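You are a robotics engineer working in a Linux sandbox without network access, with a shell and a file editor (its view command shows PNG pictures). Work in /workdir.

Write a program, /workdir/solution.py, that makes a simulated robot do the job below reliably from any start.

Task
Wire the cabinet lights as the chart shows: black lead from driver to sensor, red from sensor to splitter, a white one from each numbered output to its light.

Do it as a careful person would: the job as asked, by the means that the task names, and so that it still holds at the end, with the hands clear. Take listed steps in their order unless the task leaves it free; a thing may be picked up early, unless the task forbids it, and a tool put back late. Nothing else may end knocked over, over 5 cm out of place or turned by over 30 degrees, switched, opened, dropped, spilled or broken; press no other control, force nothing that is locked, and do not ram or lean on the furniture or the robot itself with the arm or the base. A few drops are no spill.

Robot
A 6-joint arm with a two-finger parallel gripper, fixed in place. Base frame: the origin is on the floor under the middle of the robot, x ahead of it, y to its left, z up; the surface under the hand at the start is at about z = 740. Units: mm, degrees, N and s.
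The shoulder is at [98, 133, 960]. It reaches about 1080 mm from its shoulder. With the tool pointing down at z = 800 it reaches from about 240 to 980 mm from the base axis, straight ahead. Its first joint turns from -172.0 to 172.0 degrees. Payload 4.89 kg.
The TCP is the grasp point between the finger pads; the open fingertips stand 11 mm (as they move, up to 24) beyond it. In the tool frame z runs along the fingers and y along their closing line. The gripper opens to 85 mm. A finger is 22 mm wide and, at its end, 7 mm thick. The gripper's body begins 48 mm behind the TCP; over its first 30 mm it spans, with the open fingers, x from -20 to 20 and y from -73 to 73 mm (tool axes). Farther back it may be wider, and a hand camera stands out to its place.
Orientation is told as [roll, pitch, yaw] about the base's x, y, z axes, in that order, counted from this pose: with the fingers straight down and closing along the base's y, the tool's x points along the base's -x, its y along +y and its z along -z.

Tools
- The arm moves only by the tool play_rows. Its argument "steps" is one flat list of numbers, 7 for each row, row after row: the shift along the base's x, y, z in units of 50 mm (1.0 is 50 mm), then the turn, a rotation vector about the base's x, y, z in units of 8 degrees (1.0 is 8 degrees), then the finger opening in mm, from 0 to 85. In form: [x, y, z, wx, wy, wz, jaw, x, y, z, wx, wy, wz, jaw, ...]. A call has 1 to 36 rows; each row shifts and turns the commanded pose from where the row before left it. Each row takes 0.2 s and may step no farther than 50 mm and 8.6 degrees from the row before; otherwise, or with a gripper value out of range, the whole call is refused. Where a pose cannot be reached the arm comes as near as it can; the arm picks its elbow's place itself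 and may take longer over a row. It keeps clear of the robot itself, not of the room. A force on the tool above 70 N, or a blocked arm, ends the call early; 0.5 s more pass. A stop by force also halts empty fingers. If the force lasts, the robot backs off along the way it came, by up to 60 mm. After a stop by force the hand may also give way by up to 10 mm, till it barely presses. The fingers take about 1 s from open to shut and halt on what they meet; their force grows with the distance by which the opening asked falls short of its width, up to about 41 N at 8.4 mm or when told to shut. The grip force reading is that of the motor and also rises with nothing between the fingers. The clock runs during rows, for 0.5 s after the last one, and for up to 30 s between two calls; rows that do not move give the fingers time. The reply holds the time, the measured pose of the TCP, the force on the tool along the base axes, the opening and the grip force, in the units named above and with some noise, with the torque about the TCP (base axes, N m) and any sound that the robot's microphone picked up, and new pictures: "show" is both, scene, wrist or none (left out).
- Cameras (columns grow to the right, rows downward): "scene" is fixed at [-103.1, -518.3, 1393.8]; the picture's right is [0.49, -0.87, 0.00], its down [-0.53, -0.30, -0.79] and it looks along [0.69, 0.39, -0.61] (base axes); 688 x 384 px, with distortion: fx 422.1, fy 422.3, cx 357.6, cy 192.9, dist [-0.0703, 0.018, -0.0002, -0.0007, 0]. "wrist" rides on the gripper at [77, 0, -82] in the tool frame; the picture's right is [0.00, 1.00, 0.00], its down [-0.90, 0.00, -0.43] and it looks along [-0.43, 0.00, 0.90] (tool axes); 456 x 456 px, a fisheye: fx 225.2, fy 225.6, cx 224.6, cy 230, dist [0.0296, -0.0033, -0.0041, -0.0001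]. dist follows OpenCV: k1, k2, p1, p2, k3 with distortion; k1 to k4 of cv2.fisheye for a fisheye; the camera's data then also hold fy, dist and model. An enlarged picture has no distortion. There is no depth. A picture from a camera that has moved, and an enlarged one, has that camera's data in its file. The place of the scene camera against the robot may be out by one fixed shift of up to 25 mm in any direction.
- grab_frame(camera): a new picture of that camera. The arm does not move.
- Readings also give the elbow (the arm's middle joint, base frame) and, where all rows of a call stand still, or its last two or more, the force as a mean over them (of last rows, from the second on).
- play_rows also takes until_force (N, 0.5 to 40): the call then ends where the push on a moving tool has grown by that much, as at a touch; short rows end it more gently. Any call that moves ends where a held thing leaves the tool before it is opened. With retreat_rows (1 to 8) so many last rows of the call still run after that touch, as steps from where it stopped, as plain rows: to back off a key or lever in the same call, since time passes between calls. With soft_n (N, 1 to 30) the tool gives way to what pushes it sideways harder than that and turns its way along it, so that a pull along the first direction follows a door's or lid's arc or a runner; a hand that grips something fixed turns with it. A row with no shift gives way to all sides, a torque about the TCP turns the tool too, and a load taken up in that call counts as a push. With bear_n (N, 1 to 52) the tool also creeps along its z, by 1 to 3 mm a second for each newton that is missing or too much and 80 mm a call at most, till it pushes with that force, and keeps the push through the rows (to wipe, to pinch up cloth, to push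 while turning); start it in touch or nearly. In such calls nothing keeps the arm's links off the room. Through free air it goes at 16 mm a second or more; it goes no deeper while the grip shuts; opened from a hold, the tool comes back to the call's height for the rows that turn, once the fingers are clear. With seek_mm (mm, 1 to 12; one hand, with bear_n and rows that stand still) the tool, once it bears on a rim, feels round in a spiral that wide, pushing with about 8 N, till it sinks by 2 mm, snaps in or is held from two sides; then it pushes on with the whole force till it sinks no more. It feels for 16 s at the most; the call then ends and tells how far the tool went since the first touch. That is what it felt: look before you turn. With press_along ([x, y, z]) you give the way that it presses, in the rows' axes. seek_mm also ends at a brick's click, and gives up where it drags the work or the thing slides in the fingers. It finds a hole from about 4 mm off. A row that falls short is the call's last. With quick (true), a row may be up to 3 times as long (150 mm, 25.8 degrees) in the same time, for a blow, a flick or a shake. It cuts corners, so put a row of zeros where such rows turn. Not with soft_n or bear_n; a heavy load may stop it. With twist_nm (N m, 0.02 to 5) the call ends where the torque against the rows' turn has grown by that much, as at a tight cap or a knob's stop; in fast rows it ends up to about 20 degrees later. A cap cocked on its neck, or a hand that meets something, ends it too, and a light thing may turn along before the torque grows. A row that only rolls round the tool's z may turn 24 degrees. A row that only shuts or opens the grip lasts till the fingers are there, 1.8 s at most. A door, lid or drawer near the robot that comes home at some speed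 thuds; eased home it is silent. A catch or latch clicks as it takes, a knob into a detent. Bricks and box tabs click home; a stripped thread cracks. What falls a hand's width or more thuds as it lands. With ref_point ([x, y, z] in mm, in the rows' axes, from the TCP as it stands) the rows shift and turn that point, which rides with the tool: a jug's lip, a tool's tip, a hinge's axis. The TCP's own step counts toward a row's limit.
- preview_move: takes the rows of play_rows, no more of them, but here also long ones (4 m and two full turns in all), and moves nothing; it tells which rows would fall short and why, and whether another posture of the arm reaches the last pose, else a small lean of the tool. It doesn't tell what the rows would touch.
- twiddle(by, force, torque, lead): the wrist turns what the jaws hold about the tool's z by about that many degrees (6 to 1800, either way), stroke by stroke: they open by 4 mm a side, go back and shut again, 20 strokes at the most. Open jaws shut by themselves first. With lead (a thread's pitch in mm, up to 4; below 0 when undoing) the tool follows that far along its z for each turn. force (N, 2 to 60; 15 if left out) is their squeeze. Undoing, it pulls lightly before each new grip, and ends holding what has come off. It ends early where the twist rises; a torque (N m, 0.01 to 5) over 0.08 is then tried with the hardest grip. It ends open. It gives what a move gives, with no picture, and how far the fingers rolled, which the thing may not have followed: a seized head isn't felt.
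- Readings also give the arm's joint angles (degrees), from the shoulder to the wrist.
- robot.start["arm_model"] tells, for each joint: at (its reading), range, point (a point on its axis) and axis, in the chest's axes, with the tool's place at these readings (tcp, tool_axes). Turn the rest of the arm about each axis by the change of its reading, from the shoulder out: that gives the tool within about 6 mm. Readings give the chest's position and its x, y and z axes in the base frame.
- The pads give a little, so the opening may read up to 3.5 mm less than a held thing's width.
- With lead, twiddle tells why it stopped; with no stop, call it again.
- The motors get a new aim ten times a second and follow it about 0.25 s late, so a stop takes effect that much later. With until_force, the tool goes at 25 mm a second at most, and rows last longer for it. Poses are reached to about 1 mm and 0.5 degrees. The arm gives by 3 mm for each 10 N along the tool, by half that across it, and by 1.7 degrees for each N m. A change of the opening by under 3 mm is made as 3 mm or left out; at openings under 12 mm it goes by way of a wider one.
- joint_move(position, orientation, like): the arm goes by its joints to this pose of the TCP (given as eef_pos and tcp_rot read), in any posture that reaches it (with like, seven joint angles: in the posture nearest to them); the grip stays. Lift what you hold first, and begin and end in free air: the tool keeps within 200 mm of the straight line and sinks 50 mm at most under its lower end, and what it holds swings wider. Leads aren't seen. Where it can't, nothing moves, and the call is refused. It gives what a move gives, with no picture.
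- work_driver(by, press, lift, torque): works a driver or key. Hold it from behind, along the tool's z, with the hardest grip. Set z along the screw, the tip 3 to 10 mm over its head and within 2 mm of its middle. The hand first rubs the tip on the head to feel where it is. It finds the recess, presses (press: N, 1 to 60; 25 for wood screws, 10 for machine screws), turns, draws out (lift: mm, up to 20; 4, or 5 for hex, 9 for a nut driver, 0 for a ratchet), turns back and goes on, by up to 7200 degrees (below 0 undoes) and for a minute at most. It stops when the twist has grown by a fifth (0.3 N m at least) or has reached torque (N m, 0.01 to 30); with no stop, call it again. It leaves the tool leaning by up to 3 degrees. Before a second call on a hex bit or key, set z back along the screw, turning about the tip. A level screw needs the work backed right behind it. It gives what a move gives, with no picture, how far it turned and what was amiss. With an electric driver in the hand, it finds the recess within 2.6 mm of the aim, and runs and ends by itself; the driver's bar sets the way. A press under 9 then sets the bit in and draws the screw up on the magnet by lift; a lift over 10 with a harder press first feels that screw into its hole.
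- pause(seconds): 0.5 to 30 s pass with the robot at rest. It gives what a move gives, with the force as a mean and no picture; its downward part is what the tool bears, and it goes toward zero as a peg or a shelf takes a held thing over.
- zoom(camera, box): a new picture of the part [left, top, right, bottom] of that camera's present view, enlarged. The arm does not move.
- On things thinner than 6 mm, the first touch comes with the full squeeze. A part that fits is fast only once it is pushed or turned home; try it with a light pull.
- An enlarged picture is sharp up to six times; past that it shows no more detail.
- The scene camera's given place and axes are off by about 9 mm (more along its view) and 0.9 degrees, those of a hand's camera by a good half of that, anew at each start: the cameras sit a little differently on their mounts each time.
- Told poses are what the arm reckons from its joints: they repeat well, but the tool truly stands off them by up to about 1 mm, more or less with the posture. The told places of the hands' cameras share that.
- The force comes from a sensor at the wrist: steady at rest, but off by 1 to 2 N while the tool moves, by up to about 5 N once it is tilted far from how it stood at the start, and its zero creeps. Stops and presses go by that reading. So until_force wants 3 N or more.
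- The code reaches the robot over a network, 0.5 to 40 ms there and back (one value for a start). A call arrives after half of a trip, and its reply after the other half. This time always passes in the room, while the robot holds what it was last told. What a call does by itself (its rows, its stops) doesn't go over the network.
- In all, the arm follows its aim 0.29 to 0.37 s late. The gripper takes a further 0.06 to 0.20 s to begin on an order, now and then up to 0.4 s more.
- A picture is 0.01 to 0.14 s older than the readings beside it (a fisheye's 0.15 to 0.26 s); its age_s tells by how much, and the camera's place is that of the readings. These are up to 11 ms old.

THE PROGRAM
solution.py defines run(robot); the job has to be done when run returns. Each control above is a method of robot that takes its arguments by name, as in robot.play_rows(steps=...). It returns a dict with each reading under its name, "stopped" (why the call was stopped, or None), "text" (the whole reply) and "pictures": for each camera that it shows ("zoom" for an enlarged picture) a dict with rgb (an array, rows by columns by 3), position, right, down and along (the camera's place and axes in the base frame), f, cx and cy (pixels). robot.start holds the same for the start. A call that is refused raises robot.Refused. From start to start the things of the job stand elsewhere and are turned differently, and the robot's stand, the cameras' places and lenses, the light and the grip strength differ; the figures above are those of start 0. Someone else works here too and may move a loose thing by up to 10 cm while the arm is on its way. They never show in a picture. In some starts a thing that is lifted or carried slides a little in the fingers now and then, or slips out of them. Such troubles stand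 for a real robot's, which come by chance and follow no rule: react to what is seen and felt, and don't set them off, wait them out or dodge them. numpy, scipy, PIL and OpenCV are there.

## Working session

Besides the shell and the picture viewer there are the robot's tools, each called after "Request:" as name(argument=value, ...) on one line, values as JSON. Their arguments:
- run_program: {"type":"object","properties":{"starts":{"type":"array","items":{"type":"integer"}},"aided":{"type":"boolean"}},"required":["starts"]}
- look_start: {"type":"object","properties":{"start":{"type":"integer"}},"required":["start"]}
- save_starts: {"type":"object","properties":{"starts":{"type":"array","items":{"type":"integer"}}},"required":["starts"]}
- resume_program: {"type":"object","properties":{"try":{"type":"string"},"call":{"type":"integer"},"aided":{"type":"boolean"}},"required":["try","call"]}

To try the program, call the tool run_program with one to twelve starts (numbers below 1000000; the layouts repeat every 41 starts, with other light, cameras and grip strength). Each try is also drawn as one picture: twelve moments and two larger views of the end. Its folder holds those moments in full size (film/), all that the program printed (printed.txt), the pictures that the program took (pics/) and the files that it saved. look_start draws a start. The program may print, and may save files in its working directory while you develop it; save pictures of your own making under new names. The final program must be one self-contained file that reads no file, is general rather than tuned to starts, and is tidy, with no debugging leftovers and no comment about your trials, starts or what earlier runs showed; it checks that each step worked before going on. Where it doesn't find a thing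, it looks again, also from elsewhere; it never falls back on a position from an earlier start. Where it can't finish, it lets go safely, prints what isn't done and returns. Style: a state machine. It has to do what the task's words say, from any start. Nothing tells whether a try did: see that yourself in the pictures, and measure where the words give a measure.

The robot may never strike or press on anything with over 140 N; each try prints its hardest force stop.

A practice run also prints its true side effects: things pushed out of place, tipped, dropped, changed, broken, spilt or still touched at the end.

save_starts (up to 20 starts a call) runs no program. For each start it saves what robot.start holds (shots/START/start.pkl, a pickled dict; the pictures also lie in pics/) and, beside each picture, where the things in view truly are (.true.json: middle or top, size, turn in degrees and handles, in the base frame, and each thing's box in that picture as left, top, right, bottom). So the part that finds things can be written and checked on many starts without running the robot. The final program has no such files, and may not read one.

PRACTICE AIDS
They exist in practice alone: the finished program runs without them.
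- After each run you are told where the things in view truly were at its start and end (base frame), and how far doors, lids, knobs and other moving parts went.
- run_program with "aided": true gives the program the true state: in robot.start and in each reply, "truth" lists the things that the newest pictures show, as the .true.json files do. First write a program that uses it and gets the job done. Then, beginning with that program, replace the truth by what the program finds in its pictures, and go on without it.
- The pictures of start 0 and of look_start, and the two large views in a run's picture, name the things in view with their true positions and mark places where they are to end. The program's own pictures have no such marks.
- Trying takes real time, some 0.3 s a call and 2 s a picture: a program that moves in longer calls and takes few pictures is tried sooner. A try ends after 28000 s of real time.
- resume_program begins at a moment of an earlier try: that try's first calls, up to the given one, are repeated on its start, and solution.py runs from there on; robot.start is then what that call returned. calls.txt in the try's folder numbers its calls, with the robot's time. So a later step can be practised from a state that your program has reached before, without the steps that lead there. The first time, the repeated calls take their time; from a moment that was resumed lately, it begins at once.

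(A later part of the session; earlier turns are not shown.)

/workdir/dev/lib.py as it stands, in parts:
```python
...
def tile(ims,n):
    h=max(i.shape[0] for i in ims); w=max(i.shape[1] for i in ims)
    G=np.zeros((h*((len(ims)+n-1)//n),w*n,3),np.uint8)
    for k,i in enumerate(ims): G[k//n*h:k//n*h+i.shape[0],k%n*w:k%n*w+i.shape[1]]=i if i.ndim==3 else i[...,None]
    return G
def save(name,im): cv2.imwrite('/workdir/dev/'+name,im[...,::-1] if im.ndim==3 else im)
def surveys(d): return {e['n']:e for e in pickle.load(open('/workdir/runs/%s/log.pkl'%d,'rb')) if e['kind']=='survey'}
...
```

```bash
cd /workdir; cat src/g_job.py src/z_dev.py dev/lib.py
```

```text
# ---------------------------------------------------------------- the job

class State(Enum):
    FIND_RAIL = auto()
    CALIBRATE = auto()
    SURVEY = auto()
    CHOOSE = auto()
    APPROACH = auto()
    TAKE = auto()
    SHIFT = auto()
    CARRY = auto()
    PUSH_HOME = auto()
    LET_GO = auto()
    FINISH = auto()
    DONE = auto()


def loop_zone(points):
    """How deep each point lies in the space that the black and red loops will fill."""
    x, y = np.asarray(points)[..., 0], np.asarray(points)[..., 1]
    return np.minimum(np.minimum(x + 45.0, 235.0 - x), y + 140.0)


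class Job:
    """The state machine; each state is a method that returns the next state."""

    def __init__(self, robot):
        self.hand = Hand(robot)
        self.guesses = rail_candidates(View.of(robot.start["pictures"]["scene"]))
        self.searches = 0
        self.seated = {}
        self.doubts = {}
        self.tried = Counter()
        self.rounds = 0
        self.bench = self.hold = self.socket = self.shift_by = None

    def run(self):
        state = State.FIND_RAIL
        while state is not State.DONE:
            state = getattr(self, state.name.lower())()

    def find_rail(self):
        """Look at the most likely place of the rail from above."""
        hand = self.hand
        hand.move(hand.aim * [1, 1, 0] + max(hand.aim[2], 340.0) * UP)
        self.searches += 1
        if not self.guesses or self.searches > 8:
            print("The rail was not found.")
            return State.FINISH
        hand.rail, hand.mount = self.guesses.pop(0)[1], np.zeros(6)
        hand.look_from(SURVEY_EYES[0])
        score, hand.rail = rail_candidates(hand.wide())[0]
        return State.CALIBRATE if score > 1.2 else State.FIND_RAIL

    def calibrate(self):
        """Sight the sockets from several sides, for the rail's place and the camera's seat."""
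        hand, sightings = self.hand, []
        for eye, heading, spans in SIGHTING_STATIONS:
            hand.look_from(np.array(eye, float), heading)
            for left, right in spans:
                slack = 15.0 if sightings else 30.0
                view = hand.zoom([[x, 0, z] for x in (left - slack, right + slack) for z in (20, 55)])
                pixels = find_sockets(hand.corrected(view), slack)
                if len(pixels) >= (1 if sightings else 4):
                    sightings.append((view, pixels))
                    hand.rail, hand.mount, misses = fit_rail(sightings, hand.rail)
            if not sightings:
                return State.FIND_RAIL
        return State.SURVEY if np.sum(misses < 1.0) >= 18 else State.FIND_RAIL

    def survey(self):
        """Look over the whole table and work out which plugs belong together."""
        hand = self.hand
        self.rounds += 1
        hand.jaw = 60.0
        hand.look_from(SURVEY_EYES[self.tried["look"] % len(SURVEY_EYES)], pitch=13.0)
        views = [hand.corrected(hand.zoom(level_grid([x, x + 290.0], [TABLE_EDGE, 0.0], 0.0)))
                 for x in (-250.0, 40.0, 330.0, 620.0)]
        top = top_view(views, (-250.0, TABLE_EDGE - 6), (910.0, 6.0), 0.5)
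        self.bench = Bench(hand, [plug for colour in COLOURS for plug in self.read_leads(top, colour)])
        return State.CHOOSE

    def read_leads(self, top, colour):
        """The plugs of one colour, seated or lying, each with its mate and cable."""
        links = [link for c, *link in CHART if c == colour]
        seated = {s: Plug.seated(colour, s, self.seated[s]) for link in links for s in link if s in self.seated}
        shadows = [top.locate(top.project(p.at(-6.0)), PLUG_Z) for p in seated.values()]
        lying = [p for p in find_plugs(top, colour)
                 if p.at(SLEEVE)[1] < 5.0 and all(np.linalg.norm(p.position - s) > 15.0 for s in shadows)]
        for socket, plug in list(seated.items()):
            sleeve = top.sample(plug.at(-np.arange(14.0, 24.0))[None])[0][..., :3].sum(axis=-1).mean()
            if sleeve < 0.4:
                del seated[socket], self.seated[socket]
        lying = lying[:2 * len(links) - len(seated)]
        for plug, earlier in itertools.product(lying, self.bench.plugs if self.bench else ()):
            if earlier.colour == colour and np.linalg.norm(plug.position - earlier.position) < 5.0:
                plug.name = earlier.name
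        costs, wired = cable_costs(top, colour), []
        for first, second in ([seated.pop(s) for s in link] for link in links if set(link) <= set(seated)):
            ways = follow_cable(top, costs, first, [second])
            first.mate, second.mate = second, first
            first.cable = ways.get(second, ways[None])[1]
            second.cable = first.cable[::-1]
            wired += [first, second]
        plugs = list(seated.values()) + lying
        pair_up(top, costs, plugs, self.doubts)
        for plug in [p for p in plugs if p.mate is None]:
            ahead = plug.cable[-1] - plug.cable[-4]
            heading = np.degrees(np.arctan2(ahead[1], ahead[0]))
            plug.mate = Plug(colour, plug.cable[-1] + SLEEVE * unit(heading), heading, score=0.0, mate=plug,
                             cable=plug.cable[::-1])
            plugs.append(plug.mate)
        return wired + plugs

    def next_plug(self):
        """The plug that is to go in next, and its socket."""
        lying = [plug for plug in self.bench.plugs if not plug.socket]
        order = [(c, a, b) for c, *link in CHART[:2] for a, b in (link, link[::-1])]
        order += [(c, light, output) for c, output, light in CHART[2:]] + CHART[:1:-1]
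        for colour, socket, partner in order:
            if socket in self.seated:
                continue
            if partner in self.seated:
                return next((p for p in lying if p.mate.socket == partner), None), socket
            side = 1 if SOCKET_X[socket] > SOCKET_X[partner] else -1
            ends = [p for p in lying if p.colour == colour and not p.mate.socket
                    and side * (p.position[0] - p.mate.position[0]) >= 0]
            return min(ends, key=lambda p: p.position[0], default=None), socket
        return None, None

    def choose(self):
        """Decide on the next move: a plug into its socket, or first a plug into the clear."""
        bench = self.bench
        plug, self.socket = self.next_plug()
        if self.socket is None or self.rounds > MOST_ROUNDS:
            return State.FINISH
        unsure = plug is None or not plug.score or plug.mate.socket and plug.margin < 8.0
        if unsure and (plug is None or self.tried["look"] < 2):
            self.tried["look"] += 1
            return State.SURVEY if self.tried["look"] < 7 else State.FINISH
        keep_out = lambda points: np.full(len(points), -99.0)
        in_the_way = [p for p in bench.plugs if p.colour == "white" and not p.socket and loop_zone(p.position) > 0]
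        if in_the_way and plug.colour != "white" and self.tried["clearing"] < 8:
            self.tried["clearing"] += 1
            plug, keep_out = min(in_the_way, key=lambda p: p.position[1]), loop_zone
        elif self.tried["firm"] < 2 and (bench.trapped([plug.position])[0] < 0 or self.tried["cable"] > 2):
            self.hold = bench.firm_hold(plug)
            if self.hold and bench.seat_pose(self.hold, self.socket):
                return State.APPROACH
        move = bench.shift_for(plug, keep_out, self.tried)
        if move is None:
            self.tried["look"] += 1
            return State.SURVEY if self.tried["look"] < 7 else State.FINISH
        self.hold, self.shift_by = move
        return State.APPROACH

    def approach(self):
        """Hover over the hold and see from close by where it is now."""
        hand, hold = self.hand, self.hold
        position, angles = hold.pose()
        hand.settle(position - 80.0 * tool_axes(angles)[:, 2], angles, jaw=max(hold.jaw, 14.0))
        low, high = hold.point[:2] - 42.0, hold.point[:2] + 42.0
        view = hand.corrected(hand.zoom(level_grid([low[0], high[0]], [low[1], high[1]], 0.0)))
        top = top_view([view], low, high, 0.5)
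        if hold.kind == "cable":
            across = hold.point + np.arange(-5.0, 5.1, 0.5)[:, None] * unit(hold.heading + 90)
            cover = top.sample(across[None])[0][0, :, COLOURS.index(hold.plug.colour)]
            if cover.sum() > 3.0:
                hold.point = cover @ across / cover.sum()
                return State.TAKE
        else:
            for seen in [r for p in find_plugs(top, hold.plug.colour) for r in (p, p.reverse) if r]:
                moved, turned = seen.position - hold.plug.position, wrap(seen.heading - hold.plug.heading)
                if np.linalg.norm(moved) < 10.0 and abs(turned) < 30.0:
                    if hold.kind != "pressed":
                        hold.point, hold.heading = seen.position, seen.heading
                    return State.TAKE
        self.tried[hold.kind] += 1
        return State.SURVEY

    def take(self):
        """Lower the fingers by feel, close them and check by the width what they hold."""
        hand, hold = self.hand, self.hold
        position, angles = hold.pose()
        down = tool_axes(angles)[:, 2]
        self.tried[hold.kind] += 1
        hand.settle(position - 18.0 * down, angles, jaw=hold.jaw, step=20.0)
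        feels = hold.kind in ("cable", "pressed")
        hand.move(position + 4.0 * feels * down, angles, step=3.0, until_force=4.0)
        if (position - hand.position) @ down > (8.0 if hold.kind == "pressed" else 3.0):
            return State.LET_GO
        if hold.kind != "pressed":
            hand.move(jaw=0.0, rest=1)
            if not self.holding():
                return State.LET_GO
        hold.along, _, hold.depth = (hold.point - hand.position) @ hand.axes
        return State.CARRY if hold.kind == "firm" else State.SHIFT

    def holding(self):
        low, high = (0.8, 5.5) if self.hold.kind == "cable" else (11.5, 15.5)
        return low < self.hand.width < high

    def shift(self):
        """Move the held part of a lead across the table and lay it down."""
        hand, hold = self.hand, self.hold
        start = hand.aim
        if hold.kind == "pressed":
            hand.move(start - 1.0 * UP)
            hand.move(start - 1.0 * UP + self.shift_by, step=5.0, until_force=15.0)
            return State.LET_GO
        lift = (10.0 if hold.kind == "cable" else 22.0) * UP
        if hand.move(start + lift + [0, -4, 0], step=10.0) and hand.move(start + lift + self.shift_by, step=5.0,
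                                                                       until_force=10.0):
            hand.move(start + self.shift_by + 1.0 * UP, step=4.0, until_force=4.0)
        if hold.kind == "loose":
            hold.plug.position = hold.point + (hand.position - start) * [1, 1, 0]
        self.tried["firm"] = 0
        return State.LET_GO

    def carry(self):
        """Bring the plug, turned the right way, to just in front of its socket."""
        hand, hold = self.hand, self.hold
        home, angles = self.bench.seat_pose(hold, self.socket)
        first, second = self.bench.way_to_socket(hold.plug, SOCKET_X[self.socket])
        offset = (home - [SOCKET_X[self.socket], -BODY, 0.0]) + 20.0 * UP
        legs = [(hand.aim + 30.0 * UP, None), (first + offset[2] * UP, None), (second + offset, angles),
                (home + [0, -26, 4], angles), (home + [0, -15, 0], angles)]
        for number, (position, turn) in enumerate(legs):
            go = hand.settle if number > 2 else hand.move
            if not go(position, turn, step=20.0) or not self.holding():
                return State.LET_GO
        return State.PUSH_HOME

    def push_home(self):
        """Push the plug in, harder step by step, until it snaps home."""
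        hand = self.hand
        home, _ = self.bench.seat_pose(self.hold, self.socket)
        free = hand.force
        for beyond in (2.0, 5.0, 8.0, 11.0, 14.0, 17.0, 20.0):
            hand.move(home + [0, beyond, 0], step=4.0, rest=2)
            push, short = (free - hand.force)[1], home[1] - hand.position[1]
            if "snap" in hand.heard or push > 50.0:
                break
        if "snap" in hand.heard:
            self.seated[self.socket] = self.hold.plug.name
            self.tried.clear()
            hand.move(hand.position - [0, 0.5, 0], step=4.0)
        else:
            hand.move(home + [0, -60, 0], step=8.0)
        return State.LET_GO

    def let_go(self):
        """Open the fingers a little and draw them straight out; a plug in the air is laid down first."""
        hand = self.hand
        if self.hold.kind == "firm" and self.socket not in self.seated and self.holding():
            hand.move(hand.aim * [1, 1, 0] + (PLUG_Z + BITE + 1.0) * UP, hand.angles * [1, 0, 0], step=5.0,
                      until_force=5.0)
        hand.move(jaw=max(self.hold.jaw - 2.0, hand.width + 7.0) if self.hold.jaw else 0.0, rest=1)
        hand.move(hand.aim - 30.0 * hand.axes[:, 2], step=15.0)
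        hand.move(hand.aim * [1, 1, 0] + 125.0 * UP)
        return State.SURVEY

    def finish(self):
        """Leave the hand high above the table and tell what is not done."""
        hand = self.hand
        hand.move(hand.aim * [1, 1, 0] + max(hand.aim[2], 250.0) * UP, jaw=60.0)
        for colour, first, second in CHART:
            if not {first, second} <= set(self.seated):
                print(f"Not done: the {colour} lead from {first} to {second}.")
        return State.DONE


def run(robot):
    Job(robot).run()


# ---- development hooks
import pickle, time, traceback
LOG = []
_out = open('dev.txt', 'w'); _print = print
def print(*a): _print(*a, file=_out, flush=True)
def _d(v): return dict(v.__dict__)
_top_view = top_view
def top_view(views, low, high, cell):
    t = _top_view(views, low, high, cell); JOB.last = (views, t); return t
def _picture(job, n):
    views, top = job.last
    g = level_grid(np.arange(-250, 910, 0.8), np.arange(40, -300, -0.8), 0.0)
    best = np.full(g.shape[:2], -1e9); out = np.zeros(g.shape, np.uint8)
    for t in views:
        im, m = t.sample(g); k = m > best; out[k] = im[k]; best[k] = m[k]
    px = lambda P: ((top.locate(top.project(P), 0.0)[..., :2] - [-250, 40]) / [0.8, -0.8]).round().astype(np.int32)
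    cols = [(0, 200, 255), (0, 255, 0), (255, 0, 255), (0, 0, 255), (255, 255, 0), (0, 128, 128)]
    for k, p in enumerate(job.bench.firsts):
        cv2.polylines(out, [px(job.bench.lines[p][0])], False, cols[k % 6], 1)
    cv2.putText(out, str(n), (5, 25), 0, 0.8, (255, 0, 0), 2)
    cv2.imwrite('top%02d.jpg' % n, out[..., ::-1])
def run(robot):
    global JOB
    job = JOB = Job(robot); hand = job.hand; state = State.FIND_RAIL; t0 = time.time()
    calls = [0]
    for name in ('play_rows', 'zoom', 'grab_frame', 'pause'):
        def counted(f=getattr(robot, name), name=name, **k):
            calls[0] += 1; r = f(**k)
            if name == 'play_rows' and (r['stopped'] or r.get('heard') or state is State.PUSH_HOME or 'out of reach' in r['text']):
                print('      #%d' % calls[0], hand.rail.from_base(r['eef_pos']).round(1), (np.array(r.get('mean force', r['wrist_force'])) @ hand.rail.axes).round(1), r['width'], r.get('heard', ''), str(r['stopped'] or '').replace('the force on the tool changed by as much as','touch')[:90], r.get('out of reach, approached as far as the arm can', ''))
            return r
        setattr(hand, 'robot', hand.robot if hand.robot is not robot else type('R', (), {})())
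        setattr(hand.robot, name, counted)
    try:
        while state is not State.DONE:
            nxt = getattr(job, state.name.lower())()
            info = ''
            if state is State.CALIBRATE: info = str((hand.rail, hand.mount.round(2)))
            if state is State.SURVEY:
                _picture(job, job.rounds)
                LOG.append(dict(kind='survey', n=job.rounds, views=[_d(v) for v in job.last[0]], seated=list(job.seated), rail=_d(hand.rail)))
                info = 'R%d ' % job.rounds + ' '.join('%s%s/%.0f' % (p.colour[0], '*' if p.socket and p.mate.socket else '%.2f' % min(p.score, p.mate.score), min(p.margin, 999)) for p in job.bench.firsts)
            if state is State.CHOOSE and nxt is State.APPROACH:
                h = job.hold; info = '%s | %s %s %s h%.0f c%.1f jaw%.0f gap%.1f al%.0f %s' % (job.socket, h.kind, h.plug.colour, h.point[:2].round(), h.heading, h.cost, h.jaw, h.gap, h.along, h.tilt) + ('' if h.kind == 'firm' else ' by %s' % job.shift_by[:2].round())
            if state is State.APPROACH:
                LOG.append(dict(kind='near', n=job.rounds, views=[_d(v) for v in job.last[0]], hold=(job.hold.kind, job.hold.plug.colour, job.hold.point, job.hold.heading)))
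                info = '%s h%.0f' % (job.hold.point[:2].round(1), job.hold.heading)
            if state is State.TAKE: info = 'w%.1f z%.1f' % (hand.width, hand.position[2])
            if state is State.CARRY and nxt is State.PUSH_HOME and INHAND:
                v = hand.corrected(hand.zoom(hand.position + np.array([[x, y, z] for x in (-30, 32) for y in (-20, 20) for z in (12, 26)]) @ hand.axes.T))
                LOG.append(dict(kind='hand', n=job.rounds, views=[_d(v)], pose=(hand.position, hand.axes), colour=job.hold.plug.colour, along=job.hold.along))
            if info or nxt in (State.SURVEY, State.LET_GO, State.FINISH) and state is not State.LET_GO:
                print('#%d %.0fs %s>%s %s' % (calls[0], hand.reading['clock'], state.name, nxt.name, info))
            state = nxt
    except Exception:
        traceback.print_exc(); print(traceback.format_exc())
    pickle.dump(LOG, open('log.pkl', 'wb'))
    _print('END seated', len(job.seated), 'rounds', job.rounds, 'real %.0f' % (time.time() - t0))
INHAND = True
import sys,pickle,glob,json,time
for f in sorted(glob.glob('/workdir/src/[a-g]_*.py')): exec(compile(open(f).read(),f,'exec'))
def load(d):
    L=pickle.load(open(d+'/log.pkl','rb')); L['rail']=Frame(**L['rail']); L['sight']=[(View(**v),p) for v,p in L['sight']]
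    L['tiles']=[View(**t) for t in L['tiles']]; L['wide']=View(**L['wide']); return L
def tile(ims,n):
    h=max(i.shape[0] for i in ims); w=max(i.shape[1] for i in ims)
    G=np.zeros((h*((len(ims)+n-1)//n),w*n,3),np.uint8)
    for k,i in enumerate(ims): G[k//n*h:k//n*h+i.shape[0],k%n*w:k%n*w+i.shape[1]]=i if i.ndim==3 else i[...,None]
    return G
def save(name,im): cv2.imwrite('/workdir/dev/'+name,im[...,::-1] if im.ndim==3 else im)
def surveys(d): return {e['n']:e for e in pickle.load(open('/workdir/runs/%s/log.pkl'%d,'rb')) if e['kind']=='survey'}
def top_of(e): return top_view([View(**v) for v in e['views']],(-250.0,TABLE_EDGE-6),(910.0,6.0),0.5)
class _R: pass
def job_at(d,n):
    import geo
    e=surveys(d)[n]; r=_R(); r.start=geo.start(int(d.split('start')[1])%41); j=Job(r); j.hand.rail=Frame(**e['rail']); j.seated={s:object() for s in e['seated']}
    top=top_of(e); j.bench=Bench(j.hand,[p for c in COLOURS for p in j.read_leads(top,c)]); return j,top
```

```bash
cd /workdir; ls runs/016_start29 | head -20; cut -c1-200 runs/016_start29/dev.txt | grep -v "^      #.*touch" | head -150
```

```text
calls.txt
dev.txt
film
film.png
log.pkl
pics
printed.txt
solution.py
top01.jpg
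top02.jpg
top03.jpg
top04.jpg
top05.jpg
top06.jpg
top07.jpg
top08.jpg
top09.jpg
top10.jpg
top11.jpg
top12.jpg
#17 22s CALIBRATE>SURVEY (Frame(x=np.float64(625.5503656857904), y=np.float64(-574.1952209101577), heading=np.float64(-179.98577131048125), z=740.0), array([-2.36, -1.72,  2.85,  0.38,  0.44, -0.2 ]))
#22 26s SURVEY>CHOOSE R1 b0.63/999 r0.95/999 w0.88/117 w0.92/190 w0.79/117 w0.76/189
#22 26s CHOOSE>APPROACH driver out | loose white [  88. -133.] h175 c0.2 jaw25 gap2.0 al0 (0, 0, 0) by [-80. -29.]
#24 34s APPROACH>TAKE [  87.3 -132.3] h175
#27 40s TAKE>SHIFT w14.1 z26.2
#30 47s SHIFT>LET_GO 
#38 54s SURVEY>CHOOSE R2 b0.58/999 r0.95/999 w0.93/211 w0.78/44 w0.88/44 w0.75/210
#38 54s CHOOSE>APPROACH driver out | cable white [321. -66.] h166 c1.0 jaw14 gap0.0 al0 (0, 0, 0) by [ -80. -139.]
#40 62s APPROACH>TAKE [320.6 -66. ] h166
#43 68s TAKE>SHIFT w2.9 z24.2
#46 78s SHIFT>LET_GO 
#54 85s SURVEY>CHOOSE R3 b0.59/999 r0.94/999 w0.90/125 w0.91/189 w0.74/37 w0.89/37
#54 85s CHOOSE>APPROACH driver out | loose white [ 153. -111.] h114 c0.2 jaw25 gap2.0 al0 (0, 0, 0) by [160.   0.]
#56 92s APPROACH>TAKE [ 153.5 -109.9] h114
#59 98s TAKE>SHIFT w14.1 z25.9
#62 108s SHIFT>LET_GO 
#70 114s SURVEY>CHOOSE R4 b0.58/999 r0.94/999 w0.90/108 w0.89/57 w0.92/149 w0.83/57
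#70 114s CHOOSE>APPROACH driver out | pressed black [ 26. -19.] h90 c2.5 jaw0 gap14.0 al0 (0, 0, 0) by [-10. -54.]
#72 121s APPROACH>TAKE [ 26.3 -18.8] h90
#74 125s TAKE>SHIFT w0.0 z37.5
#76 129s SHIFT>LET_GO 
#84 135s SURVEY>CHOOSE R5 b0.60/999 r0.94/999 w0.90/0 w0.88/57 w0.92/136 w0.83/57
#84 135s CHOOSE>APPROACH driver out | pressed black [ 22. -32.] h90 c2.5 jaw0 gap14.0 al0 (0, 0, 0) by [-10. -54.]
#86 142s APPROACH>TAKE [ 21.7 -31.8] h90
#88 147s TAKE>SHIFT w0.0 z37.4
#90 150s SHIFT>LET_GO 
#98 157s SURVEY>CHOOSE R6 b0.61/999 r0.94/999 w0.76/0 w0.91/116 w0.73/58 w0.89/58
#98 157s CHOOSE>APPROACH driver out | loose black [ 18. -43.] h-178 c0.6 jaw20 gap5.5 al0 (0, 0, 0) by [-28. -48.]
#100 165s APPROACH>TAKE [ 17.7 -42.9] h-178
#103 170s TAKE>SHIFT w14.1 z29.9
#106 176s SHIFT>LET_GO 
#114 184s SURVEY>CHOOSE R7 b0.85/999 r0.95/999 w0.90/87 w0.86/58 w0.92/128 w0.89/58
#114 184s CHOOSE>APPROACH driver out | firm black [-10. -92.] h-174 c0.2 jaw26 gap2.0 al-2 (0.0, 0.0, 0.0)
#116 191s APPROACH>TAKE [-10.7 -91.1] h-174
#119 197s TAKE>CARRY w14.1 z26.2
      #126 [  0.4 -16.   56.5] [ 0.3 -9.9  0.1] 14.1   
      #127 [  0.1 -13.8  56.4] [  0.7 -11.9   0.2] 14.1 snap  
      #128 [  0.2 -13.9  56.3] [-1.8 -3.9  0.1] 14.1   
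#128 209s PUSH_HOME>LET_GO 
#136 216s SURVEY>CHOOSE R8 b0.81/999 r0.95/999 w0.91/108 w0.93/151 w0.83/58 w0.89/58
#136 216s CHOOSE>APPROACH sensor in | loose black [181. -40.] h40 c0.6 jaw20 gap5.5 al0 (0, 0, 0) by [-150.  -55.]
#138 222s APPROACH>TAKE [182.5 -40.4] h38
#141 228s TAKE>SHIFT w14.1 z28.8
#144 238s SHIFT>LET_GO 
#152 244s SURVEY>CHOOSE R9 b0.79/999 r0.94/999 w0.76/0 w0.88/58 w0.73/58 w0.92/116
#152 244s CHOOSE>APPROACH sensor in | firm black [ 104. -111.] h30 c0.2 jaw26 gap2.0 al-2 (0.0, 0.0, 0.0)
#154 252s APPROACH>TAKE [ 106.  -110.5] h29
#157 257s TAKE>CARRY w14.1 z26.4
      #164 [ 80.2 -15.4  56.5] [ 1.  -8.4  1. ] 14.1   
      #165 [ 80.1 -13.7  56.5] [  2.9 -13.6   1.6] 14.1 snap  
      #166 [ 80.2 -13.9  56.3] [-0.2 -1.1 -0.7] 14.1   
#166 269s PUSH_HOME>LET_GO 
#174 275s SURVEY>CHOOSE R10 b*/0 r0.94/999 w0.90/96 w0.73/58 w0.92/136 w0.89/58
#174 275s CHOOSE>APPROACH sensor out | firm red [368. -59.] h176 c1.8 jaw21 gap2.0 al-5 (0.0, 0.0, 0.0)
#176 282s APPROACH>TAKE [367.2 -59.4] h178
#179 288s TAKE>CARRY w14.1 z25.8
      #186 [120.3 -21.3  56.4] [  1.7 -16.4   2.5] 14.1   
      #187 [120.1 -20.4  56.4] [  3.2 -21.2   3.6] 14.1   
      #188 [120.2 -16.6  56.3] [  3.8 -19.4   3.1] 14.1 snap  
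      #189 [120.3 -16.8  56. ] [-0.  -0.9 -1.4] 14.1   
#189 302s PUSH_HOME>LET_GO 
#197 308s SURVEY>CHOOSE R11 b*/0 r0.96/999 w0.89/57 w0.84/57 w0.92/131 w0.89/0
#197 308s CHOOSE>APPROACH splitter in | firm red [ 337. -133.] h-10 c0.2 jaw26 gap2.0 al-2 (0.0, 0.0, 0.0)
#199 316s APPROACH>TAKE [ 338.4 -132.6] h-10
#202 321s TAKE>CARRY w14.1 z26.8
      #209 [200.  -20.1  58.4] [  2.2 -20.2   6.5] 14.1   
      #210 [200.1 -19.3  58.4] [  2.  -24.8   7.2] 14.1   
      #211 [200.1 -18.6  58.4] [  2.6 -32.1   9.3] 14.1   
      #212 [200.1 -17.2  57.4] [  4.9 -37.2   8.5] 14.1   
      #213 [200.3 -14.6  56.3] [  2.5 -38.2   5.7] 14.1   
      #214 [200.2 -10.7  55.3] [  2.6 -34.7   3.1] 14.1 snap  
      #215 [200.3 -10.9  54.9] [-0.4 -0.5 -0.3] 14.1   
#215 339s PUSH_HOME>LET_GO 
#223 345s SURVEY>CHOOSE R12 b*/0 r*/0 w0.90/0 w0.89/57 w0.73/57 w0.92/131
#223 345s CHOOSE>APPROACH light 1 | loose white [462. -27.] h2 c0.8 jaw25 gap1.0 al0 (0, 18, 0) by [ 65. -55.]
#225 353s APPROACH>TAKE [461.4 -26.9] h2
#228 359s TAKE>LET_GO w15.7 z29.8
#236 366s SURVEY>CHOOSE R13 b*/0 r*/0 w0.78/0 w0.92/110 w0.73/57 w0.89/57
#236 366s CHOOSE>APPROACH light 1 | loose white [461. -28.] h1 c0.8 jaw25 gap1.0 al0 (0, 18, 0) by [ 65. -55.]
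#238 374s APPROACH>TAKE [461.7 -27.3] h1
#241 380s TAKE>SHIFT w15.4 z30.5
#244 387s SHIFT>LET_GO 
#252 394s SURVEY>CHOOSE R14 b*/0 r*/0 w0.90/0 w0.85/59 w0.89/59 w0.84/91
#252 394s CHOOSE>APPROACH light 1 | firm white [526. -83.] h0 c0.2 jaw26 gap2.0 al-2 (0.0, 0.0, 0.0)
#254 401s APPROACH>TAKE [526.3 -82.5] h0
#257 407s TAKE>CARRY w14.1 z25.6
      #264 [450.3 -16.6  55.7] [-0.2 -8.2 -0.7] 14.1   
      #265 [450.1 -14.4  55.7] [ -0.4 -11.6   0.2] 14.1 snap  
      #266 [450.3 -14.6  55.5] [-2.8  0.2 -1.3] 14.1   
#266 419s PUSH_HOME>LET_GO 
#274 425s SURVEY>CHOOSE R15 b*/0 r*/0 w0.85/110 w0.73/60 w0.89/60 w0.79/0
#274 425s CHOOSE>APPROACH light 2 | firm white [ 542. -177.] h-5 c0.2 jaw26 gap2.0 al-2 (0.0, 0.0, 0.0)
#276 433s APPROACH>TAKE [ 542.4 -175.6] h-4
#279 439s TAKE>CARRY w14.1 z26.2
      #286 [535.3 -19.   56.4] [ -0.3 -17.1   1.9] 14.1   
      #287 [535.1 -15.4  56.4] [  0.7 -17.3   4. ] 14.1 snap  
      #288 [535.1 -15.6  56.1] [ 0.1 -1.2 -0.6] 14.1   
#288 451s PUSH_HOME>LET_GO 
#296 457s SURVEY>CHOOSE R16 b*/0 r*/0 w0.87/124 w0.95/60 w0.92/142 w0.79/60
#296 457s CHOOSE>APPROACH light 3 | firm white [ 559. -126.] h4 c0.2 jaw26 gap2.0 al-2 (0.0, 0.0, 0.0)
#298 465s APPROACH>TAKE [ 558.8 -125.7] h4
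#301 470s TAKE>CARRY w14.1 z25.9
      #308 [616.8 -18.   55.8] [ -0.2 -16.2   0.9] 14.1   
      #309 [616.7 -15.4  55.9] [  1.6 -17.1   0.9] 14.1   
      #310 [616.6 -13.3  55.9] [  1.5 -20.    1.8] 14.1 snap  
      #311 [616.7 -13.5  55.6] [ 0.1 -0.8 -3.5] 14.1   
#311 484s PUSH_HOME>LET_GO 
#319 490s SURVEY>CHOOSE R17 b*/0 r*/0 w0.86/144 w0.96/81 w0.96/57 w0.86/57
#319 490s CHOOSE>APPROACH light 4 | loose white [ 643. -100.] h-12 c0.5 jaw25 gap2.0 al0 (0, 0, -15) by [-123. -103.]
#321 499s APPROACH>TAKE [ 643.2 -100.5] h-14
#324 504s TAKE>SHIFT w14.1 z27.0
#327 515s SHIFT>LET_GO 
#335 522s SURVEY>CHOOSE R18 b*/0 r*/0 w0.86/48 w0.95/135 w0.96/135 w0.78/0
#335 522s CHOOSE>APPROACH light 4 | firm white [ 524. -205.] h-40 c0.2 jaw26 gap2.0 al-2 (0.0, 0.0, 0.0)
#337 531s APPROACH>TAKE [ 523.8 -206. ] h-41
#340 537s TAKE>CARRY w14.1 z25.9
      #347 [695.3 -15.8  53. ] [-0.6 -8.3  1.2] 14.1   
      #348 [695.  -13.9  53.1] [ -1.5 -12.9   2.7] 14.1 snap  
      #349 [695.1 -14.1  53. ] [-0.1 -1.1  0.2] 14.1   
#349 550s PUSH_HOME>LET_GO 
#357 557s SURVEY>CHOOSE R19 b*/0 r*/0 w0.86/202 w0.96/15 w0.96/15 w0.78/137
#357 557s CHOOSE>APPROACH output 4 | loose white [ 309. -106.] h91 c0.6 jaw25 gap5.5 al0 (0, 0, 0) by [-15. -26.]
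#359 565s APPROACH>TAKE [ 309.7 -109.4] h94
#362 570s TAKE>SHIFT w14.1 z29.9
#365 575s SHIFT>LET_GO 
#373 580s SURVEY>CHOOSE R20 b*/0 r*/0 w0.85/201 w0.96/33 w0.96/33 w0.96/201
#373 580s CHOOSE>APPROACH output 4 | firm white [ 288. -128.] h131 c0.2 jaw26 gap2.0 al-2 (0.0, 0.0, 0.0)
#375 587s APPROACH>TAKE [ 287.5 -127. ] h130
#378 593s TAKE>CARRY w14.1 z25.7
      #385 [361.2 -18.1  55.9] [  2.7 -14.9   1.5] 14.1   
      #386 [361.2 -13.9  55.9] [  1.8 -13.    0.6] 14.1 snap  
      #387 [361.2 -14.1  55.8] [ 2.2 -2.8  0. ] 14.1   
#387 604s PUSH_HOME>LET_GO 
#395 609s SURVEY>CHOOSE R21 b*/0 r*/0 w*/0 w0.85/224 w0.96/55 w0.96/55
#395 609s CHOOSE>APPROACH output 3 | loose white [ 200. -189.] h175 c0.8 jaw25 gap5.5 al-6 (0, 0, 0) by [ 23. -19.]
#397 617s APPROACH>TAKE [ 200.2 -188. ] h175
#400 622s TAKE>SHIFT w14.1 z29.8
#403 627s SHIFT>LET_GO 
#411 635s SURVEY>CHOOSE R22 b*/0 r*/0 w*/0 w0.86/202 w0.96/202 w0.94/206
#411 635s CHOOSE>APPROACH output 3 | firm white [ 223. -208.] h174 c0.2 jaw26 gap2.0 al-2 (0.0, 0.0, 0.0)
#413 642s APPROACH>TAKE [ 222.4 -207.2] h174
#416 647s TAKE>CARRY w14.1 z25.2
      #423 [325.4 -18.7  55.5] [  0.4 -14.9   0.7] 14.1   
      #424 [325.2 -17.7  55.5] [ -0.5 -19.6   2. ] 14.1   
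      #425 [325.2 -13.6  55.5] [ -0.1 -16.8   1.4] 14.1 snap  
      #426 [325.2 -13.8  55.2] [-0.1 -0.9 -3.5] 14.1   
#426 661s PUSH_HOME>LET_GO 
#434 666s SURVEY>CHOOSE R23 b*/0 r*/0 w*/0 w*/0 w0.86/223 w0.96/223
#434 666s CHOOSE>APPROACH output 2 | firm white [ 168. -174.] h176 c0.2 jaw26 gap2.0 al-2 (0.0, 0.0, 0.0)
#436 673s APPROACH>TAKE [ 168.4 -173.1] h176
```

View /workdir/start0/pics/000_scene.png

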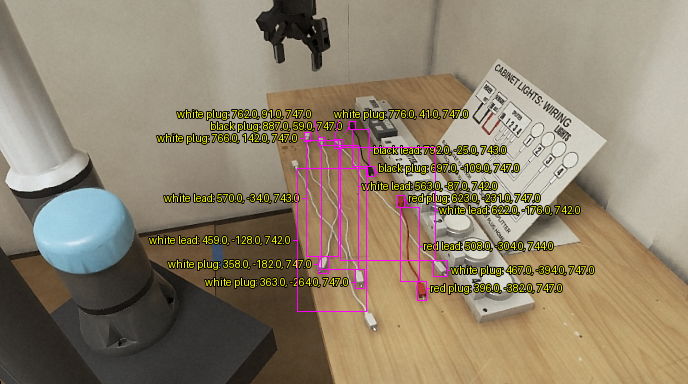

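```bash
cd /workdir; cut -c1-220 runs/016_start29/dev.txt | awk '/R23/{f=1} f' | head -70; cat runs/016_start29/printed.txt | tail -5
```

```text
#434 666s SURVEY>CHOOSE R23 b*/0 r*/0 w*/0 w*/0 w0.86/223 w0.96/223
#434 666s CHOOSE>APPROACH output 2 | firm white [ 168. -174.] h176 c0.2 jaw26 gap2.0 al-2 (0.0, 0.0, 0.0)
#436 673s APPROACH>TAKE [ 168.4 -173.1] h176
#439 679s TAKE>CARRY w14.1 z26.5
      #446 [289.2 -16.7  56.3] [ 1.  -9.8  2.1] 14.1   
      #447 [289.2 -13.8  56.3] [  1.3 -10.1   1.6] 14.1 snap  
      #448 [289.3 -14.   56.1] [-0.1 -1.5  2. ] 14.1   
#448 692s PUSH_HOME>LET_GO 
#456 698s SURVEY>CHOOSE R24 b*/0 r*/0 w*/0 w*/0 w*/0 w0.86/999
#456 698s CHOOSE>APPROACH output 1 | cable white [ 57. -52.] h-169 c1.0 jaw14 gap0.0 al0 (0, 0, 0) by [113. -41.]
#458 705s APPROACH>TAKE [ 57.3 -51.7] h-169
      #460 [ 57.4 -51.6  24. ] [-0.4  0.2  0.8] 13.4  stopped in row 8: touch was asked; the commanded pose now lies on the row's line, as far a 
#461 711s TAKE>SHIFT w2.9 z24.0
      #463 [108.2 -71.8  36. ] [-5.6  2.3  0.4] 2.9  stopped in row 14: touch was asked; the commanded pose now lies on the row's line, as far  
#463 715s SHIFT>LET_GO 
      #467 [108.8 -71.5 103.8] [-15.5   3.2 -20.7] 44.8  stopped in row 3: the force on the tool passed its limit at 120 N (the readings are from a 
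#471 721s SURVEY>CHOOSE R25 b0.63/0 r0.00/999 w0.00/999
#471 721s CHOOSE>SURVEY 
      #472 [109.7 -82.1 110.9] [-12.4   3.4 -13. ] 56.3  stopped in row 4: the force on the tool passed its limit at 106 N (the readings are from a 
#476 726s SURVEY>CHOOSE R26 b0.49/0 r0.00/999 w0.00/6 w0.56/0 w0.44/0
#476 726s CHOOSE>APPROACH driver out | loose white [ 44. -73.] h178 c0.2 jaw25 gap2.0 al0 (0, 0, 0) by [  21. -118.]
#478 733s APPROACH>SURVEY [ 44.4 -72.7] h178
#483 737s SURVEY>CHOOSE R27 r0.00/999 w0.00/1 w0.46/1
#483 737s CHOOSE>SURVEY 
#488 742s SURVEY>CHOOSE R28 r0.00/999 w0.45/0
#488 742s CHOOSE>SURVEY 
#493 747s SURVEY>CHOOSE R29 b0.00/999 r0.00/999 w0.00/999
#493 747s CHOOSE>APPROACH driver out | loose white [ 46. -73.] h178 c0.2 jaw25 gap2.0 al0 (0, 0, 0) by [ -60. -104.]
#495 753s APPROACH>SURVEY [ 45.7 -73.3] h178
#500 756s SURVEY>CHOOSE R30 b0.43/999 r0.00/999 w0.00/999
#500 756s CHOOSE>APPROACH driver out | cable white [ 86. -75.] h-175 c1.0 jaw14 gap0.0 al0 (0, 0, 0) by [ -28. -158.]
#502 762s APPROACH>TAKE [ 85.6 -74.4] h-175
      #504 [ 85.8 -74.1  27.3] [-0.1  0.1  1.7] 13.4  stopped in row 8: touch was asked; the commanded pose now lies on the row's line, as far a 
#504 766s TAKE>LET_GO w13.4 z27.3
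#512 774s SURVEY>CHOOSE R31 b0.43/999 r0.00/999 w0.00/999
#512 774s CHOOSE>APPROACH driver out | loose white [ 32. -75.] h156 c0.6 jaw25 gap5.5 al0 (0, 0, 0) by [ -60. -104.]
#514 780s APPROACH>TAKE [ 32.2 -73.2] h155
#517 785s TAKE>SHIFT w14.1 z29.6
      #519 [   9.2 -112.8   52.1] [ 0.1  2.7 -0.6] 14.1  stopped in row 12: touch was asked; the commanded pose now lies on the row's line, as far  
#519 789s SHIFT>LET_GO 
      #522 [  11. -114.  125.] [-0.2  0.6  0.2] 22.7 pop  
#527 796s SURVEY>CHOOSE R32 b0.42/999 r0.00/999 w0.00/999
#527 796s CHOOSE>APPROACH driver out | cable white [  80. -131.] h166 c1.0 jaw14 gap0.0 al0 (0, 0, 0) by [  21. -118.]
#529 802s APPROACH>TAKE [  80.5 -130.7] h166
      #531 [  80.3 -130.4   27.3] [ 0.2 -0.2  1.9] 14.4  stopped in row 8: touch was asked; the commanded pose now lies on the row's line, as far a 
#531 806s TAKE>LET_GO w14.4 z27.3
#539 813s SURVEY>CHOOSE R33 b0.43/999 r0.00/999 w0.00/999
#539 813s CHOOSE>APPROACH driver out | loose white [   5. -117.] h165 c0.8 jaw20 gap5.5 al6 (0, 0, 0) by [-65. -55.]
#541 819s APPROACH>TAKE [   6.6 -116.5] h164
#544 824s TAKE>SHIFT w14.1 z29.0
#547 831s SHIFT>LET_GO 
#555 839s SURVEY>CHOOSE R34 b0.42/999 r0.00/999 w0.46/999
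#555 839s CHOOSE>APPROACH driver out | firm black [ -37. -131.] h158 c0.2 jaw26 gap2.0 al-2 (0.0, 0.0, 0.0)
#557 845s APPROACH>TAKE [ -36.4 -128.8] h154
#560 850s TAKE>CARRY w14.1 z25.5
      #567 [  0.3 -17.2  52.9] [  0.8 -11.2  -3.4] 14.1   
      #568 [  0.2 -14.7  52.9] [  1.9 -13.7  -2.3] 14.1   
      #569 [  0.3 -13.1  53.1] [  2. -17.  -2.] 14.1 snap  
      #570 [  0.4 -13.3  53. ] [-2.4 -2.7  0.3] 14.1   
#570 863s PUSH_HOME>LET_GO 
#578 870s SURVEY>CHOOSE R35 b0.44/999 r0.00/999 w0.43/999
#578 870s CHOOSE>APPROACH sensor in | loose black [ 58. -13.] h82 c0.9 jaw20 gap2.0 al-6 (0, 0, -15) by [ -28. -158.]
#580 875s APPROACH>SURVEY [ 57.8 -13.4] h82
#585 878s SURVEY>CHOOSE R36 b0.43/999 r0.00/999 w0.45/999
#585 878s CHOOSE>APPROACH sensor in | loose black [ 58. -11.] h82 c0.8 jaw20 gap2.0 al-6 (0, 0, -15) by [ -28. -158.]
#587 884s APPROACH>SURVEY [ 57.5 -10.7] h82
#592 887s SURVEY>CHOOSE R37 b0.43/999 r0.00/999 w0.44/999
#592 887s CHOOSE>APPROACH sensor in | loose black [ 57. -13.] h82 c0.7 jaw20 gap2.0 al-6 (0, 0, -15) by [ -28. -158.]
#594 892s APPROACH>SURVEY [ 57.3 -13.1] h82
#599 895s SURVEY>CHOOSE R38 b0.42/999 r0.00/999 w0.42/999
END seated 2 rounds 66 real 1589
```

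View /workdir/runs/016_start29/top24.jpg

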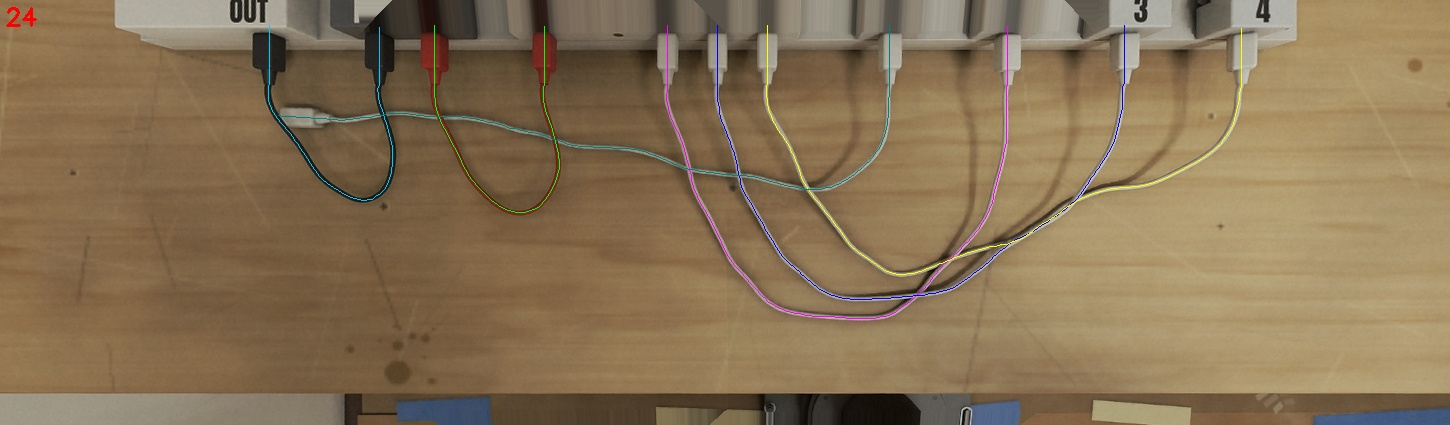

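```bash
cd /workdir; ls runs/016_start29/pics | awk -F_ '$1>=455 && $1<=480' | grep png | head -40; sed -n 456,474p runs/016_start29/calls.txt | cut -c1-250; ls runs/016_start29/film
```

```text
455_zoom.png
458_zoom.png
467_zoom.png
476_zoom.png
477_zoom.png
478_zoom.png
479_zoom.png
456 697.7 s zoom
457 705.1 s play_rows
458 705.1 s zoom
459 707.0 s play_rows
460 709.3 s play_rows
461 710.8 s play_rows
462 711.8 s play_rows
463 715.1 s play_rows
464 717.5 s play_rows
465 718.5 s play_rows
466 719.6 s play_rows
467 720.6 s play_rows
468 720.6 s zoom
469 720.7 s zoom
470 720.7 s zoom
471 720.7 s zoom
472 726.0 s play_rows
473 726.0 s zoom
474 726.0 s zoom
00_0s.png
01_40s.png
02_82s.png
03_129s.png
04_195s.png
05_282s.png
06_353s.png
07_490s.png
08_677s.png
09_835s.png
10_983s.png
11_1104s.png
```

```bash
cd /workdir; cat > dev/v1.py <<'E'
import sys,cv2,numpy as np
exec(open('/workdir/dev/lib.py').read())
ims=[cv2.imread(p)[...,::-1] for p in sys.argv[2:]]
ims=[cv2.resize(i,None,fx=440/i.shape[0],fy=440/i.shape[0]) for i in ims]
save('v.png',tile(ims,int(sys.argv[1])))
E
ls runs/016_start29/pics | grep png | sort -n | awk -F_ '$1>=440 && $1<=500' | tr '\n' ' '; python dev/v1.py 3 runs/016_start29/pics/{467,476,477}_zoom.png runs/016_start29/film/{08_677s,09_835s,11_1104s}.png
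```

```text
441_zoom.png 452_zoom.png 453_zoom.png 454_zoom.png 455_zoom.png 458_zoom.png 467_zoom.png 476_zoom.png 477_zoom.png 478_zoom.png 479_zoom.png 481_zoom.png 491_zoom.png 499_zoom.png 500_zoom.png 
```

View /workdir/dev/v.png

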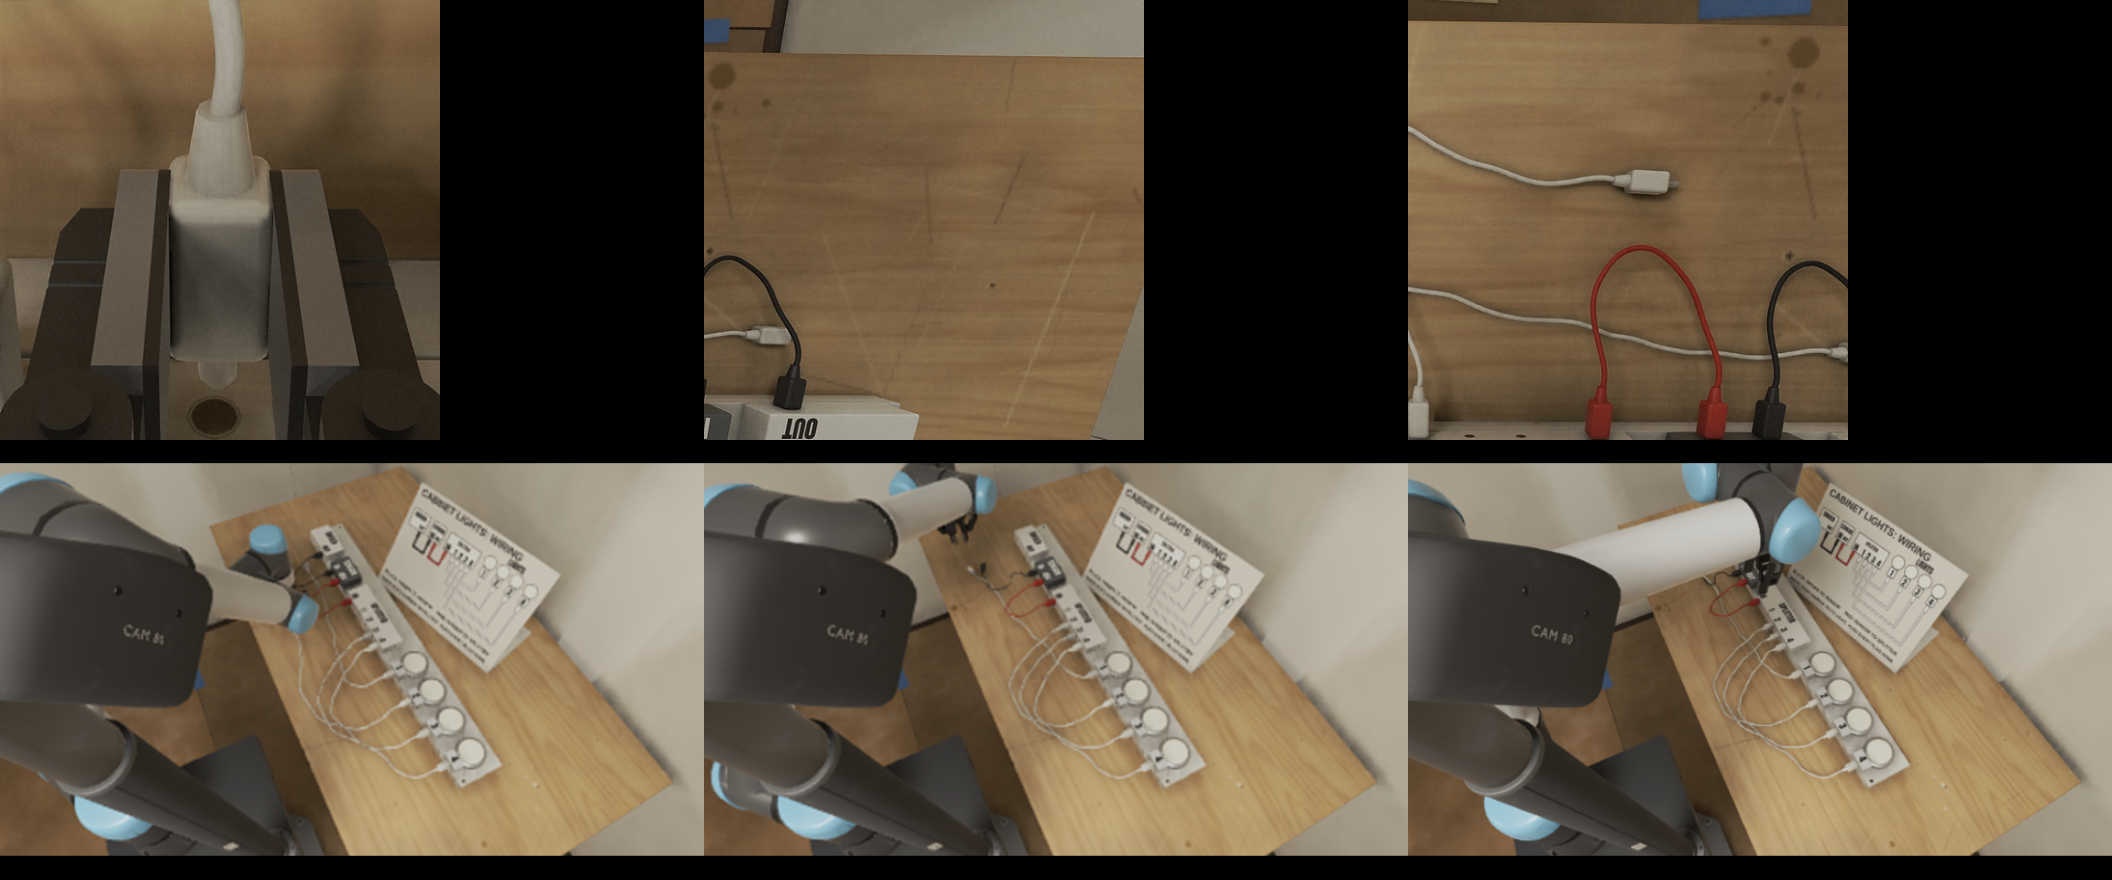

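```bash
cd /workdir; cat > dev/v2.py <<'E'
import sys
exec(open('/workdir/dev/lib.py').read())
S=surveys(sys.argv[1]); ims=[]
for n in map(int,sys.argv[2:]):
    ims+=[cv2.resize(v['rgb'],None,fx=400/max(v['rgb'].shape[:2]),fy=400/max(v['rgb'].shape[:2])) for v in S[n]['views']]
save('v.png',tile(ims,4))
E
python dev/v2.py 016_start29 25 26
```

```text
(no output)
```

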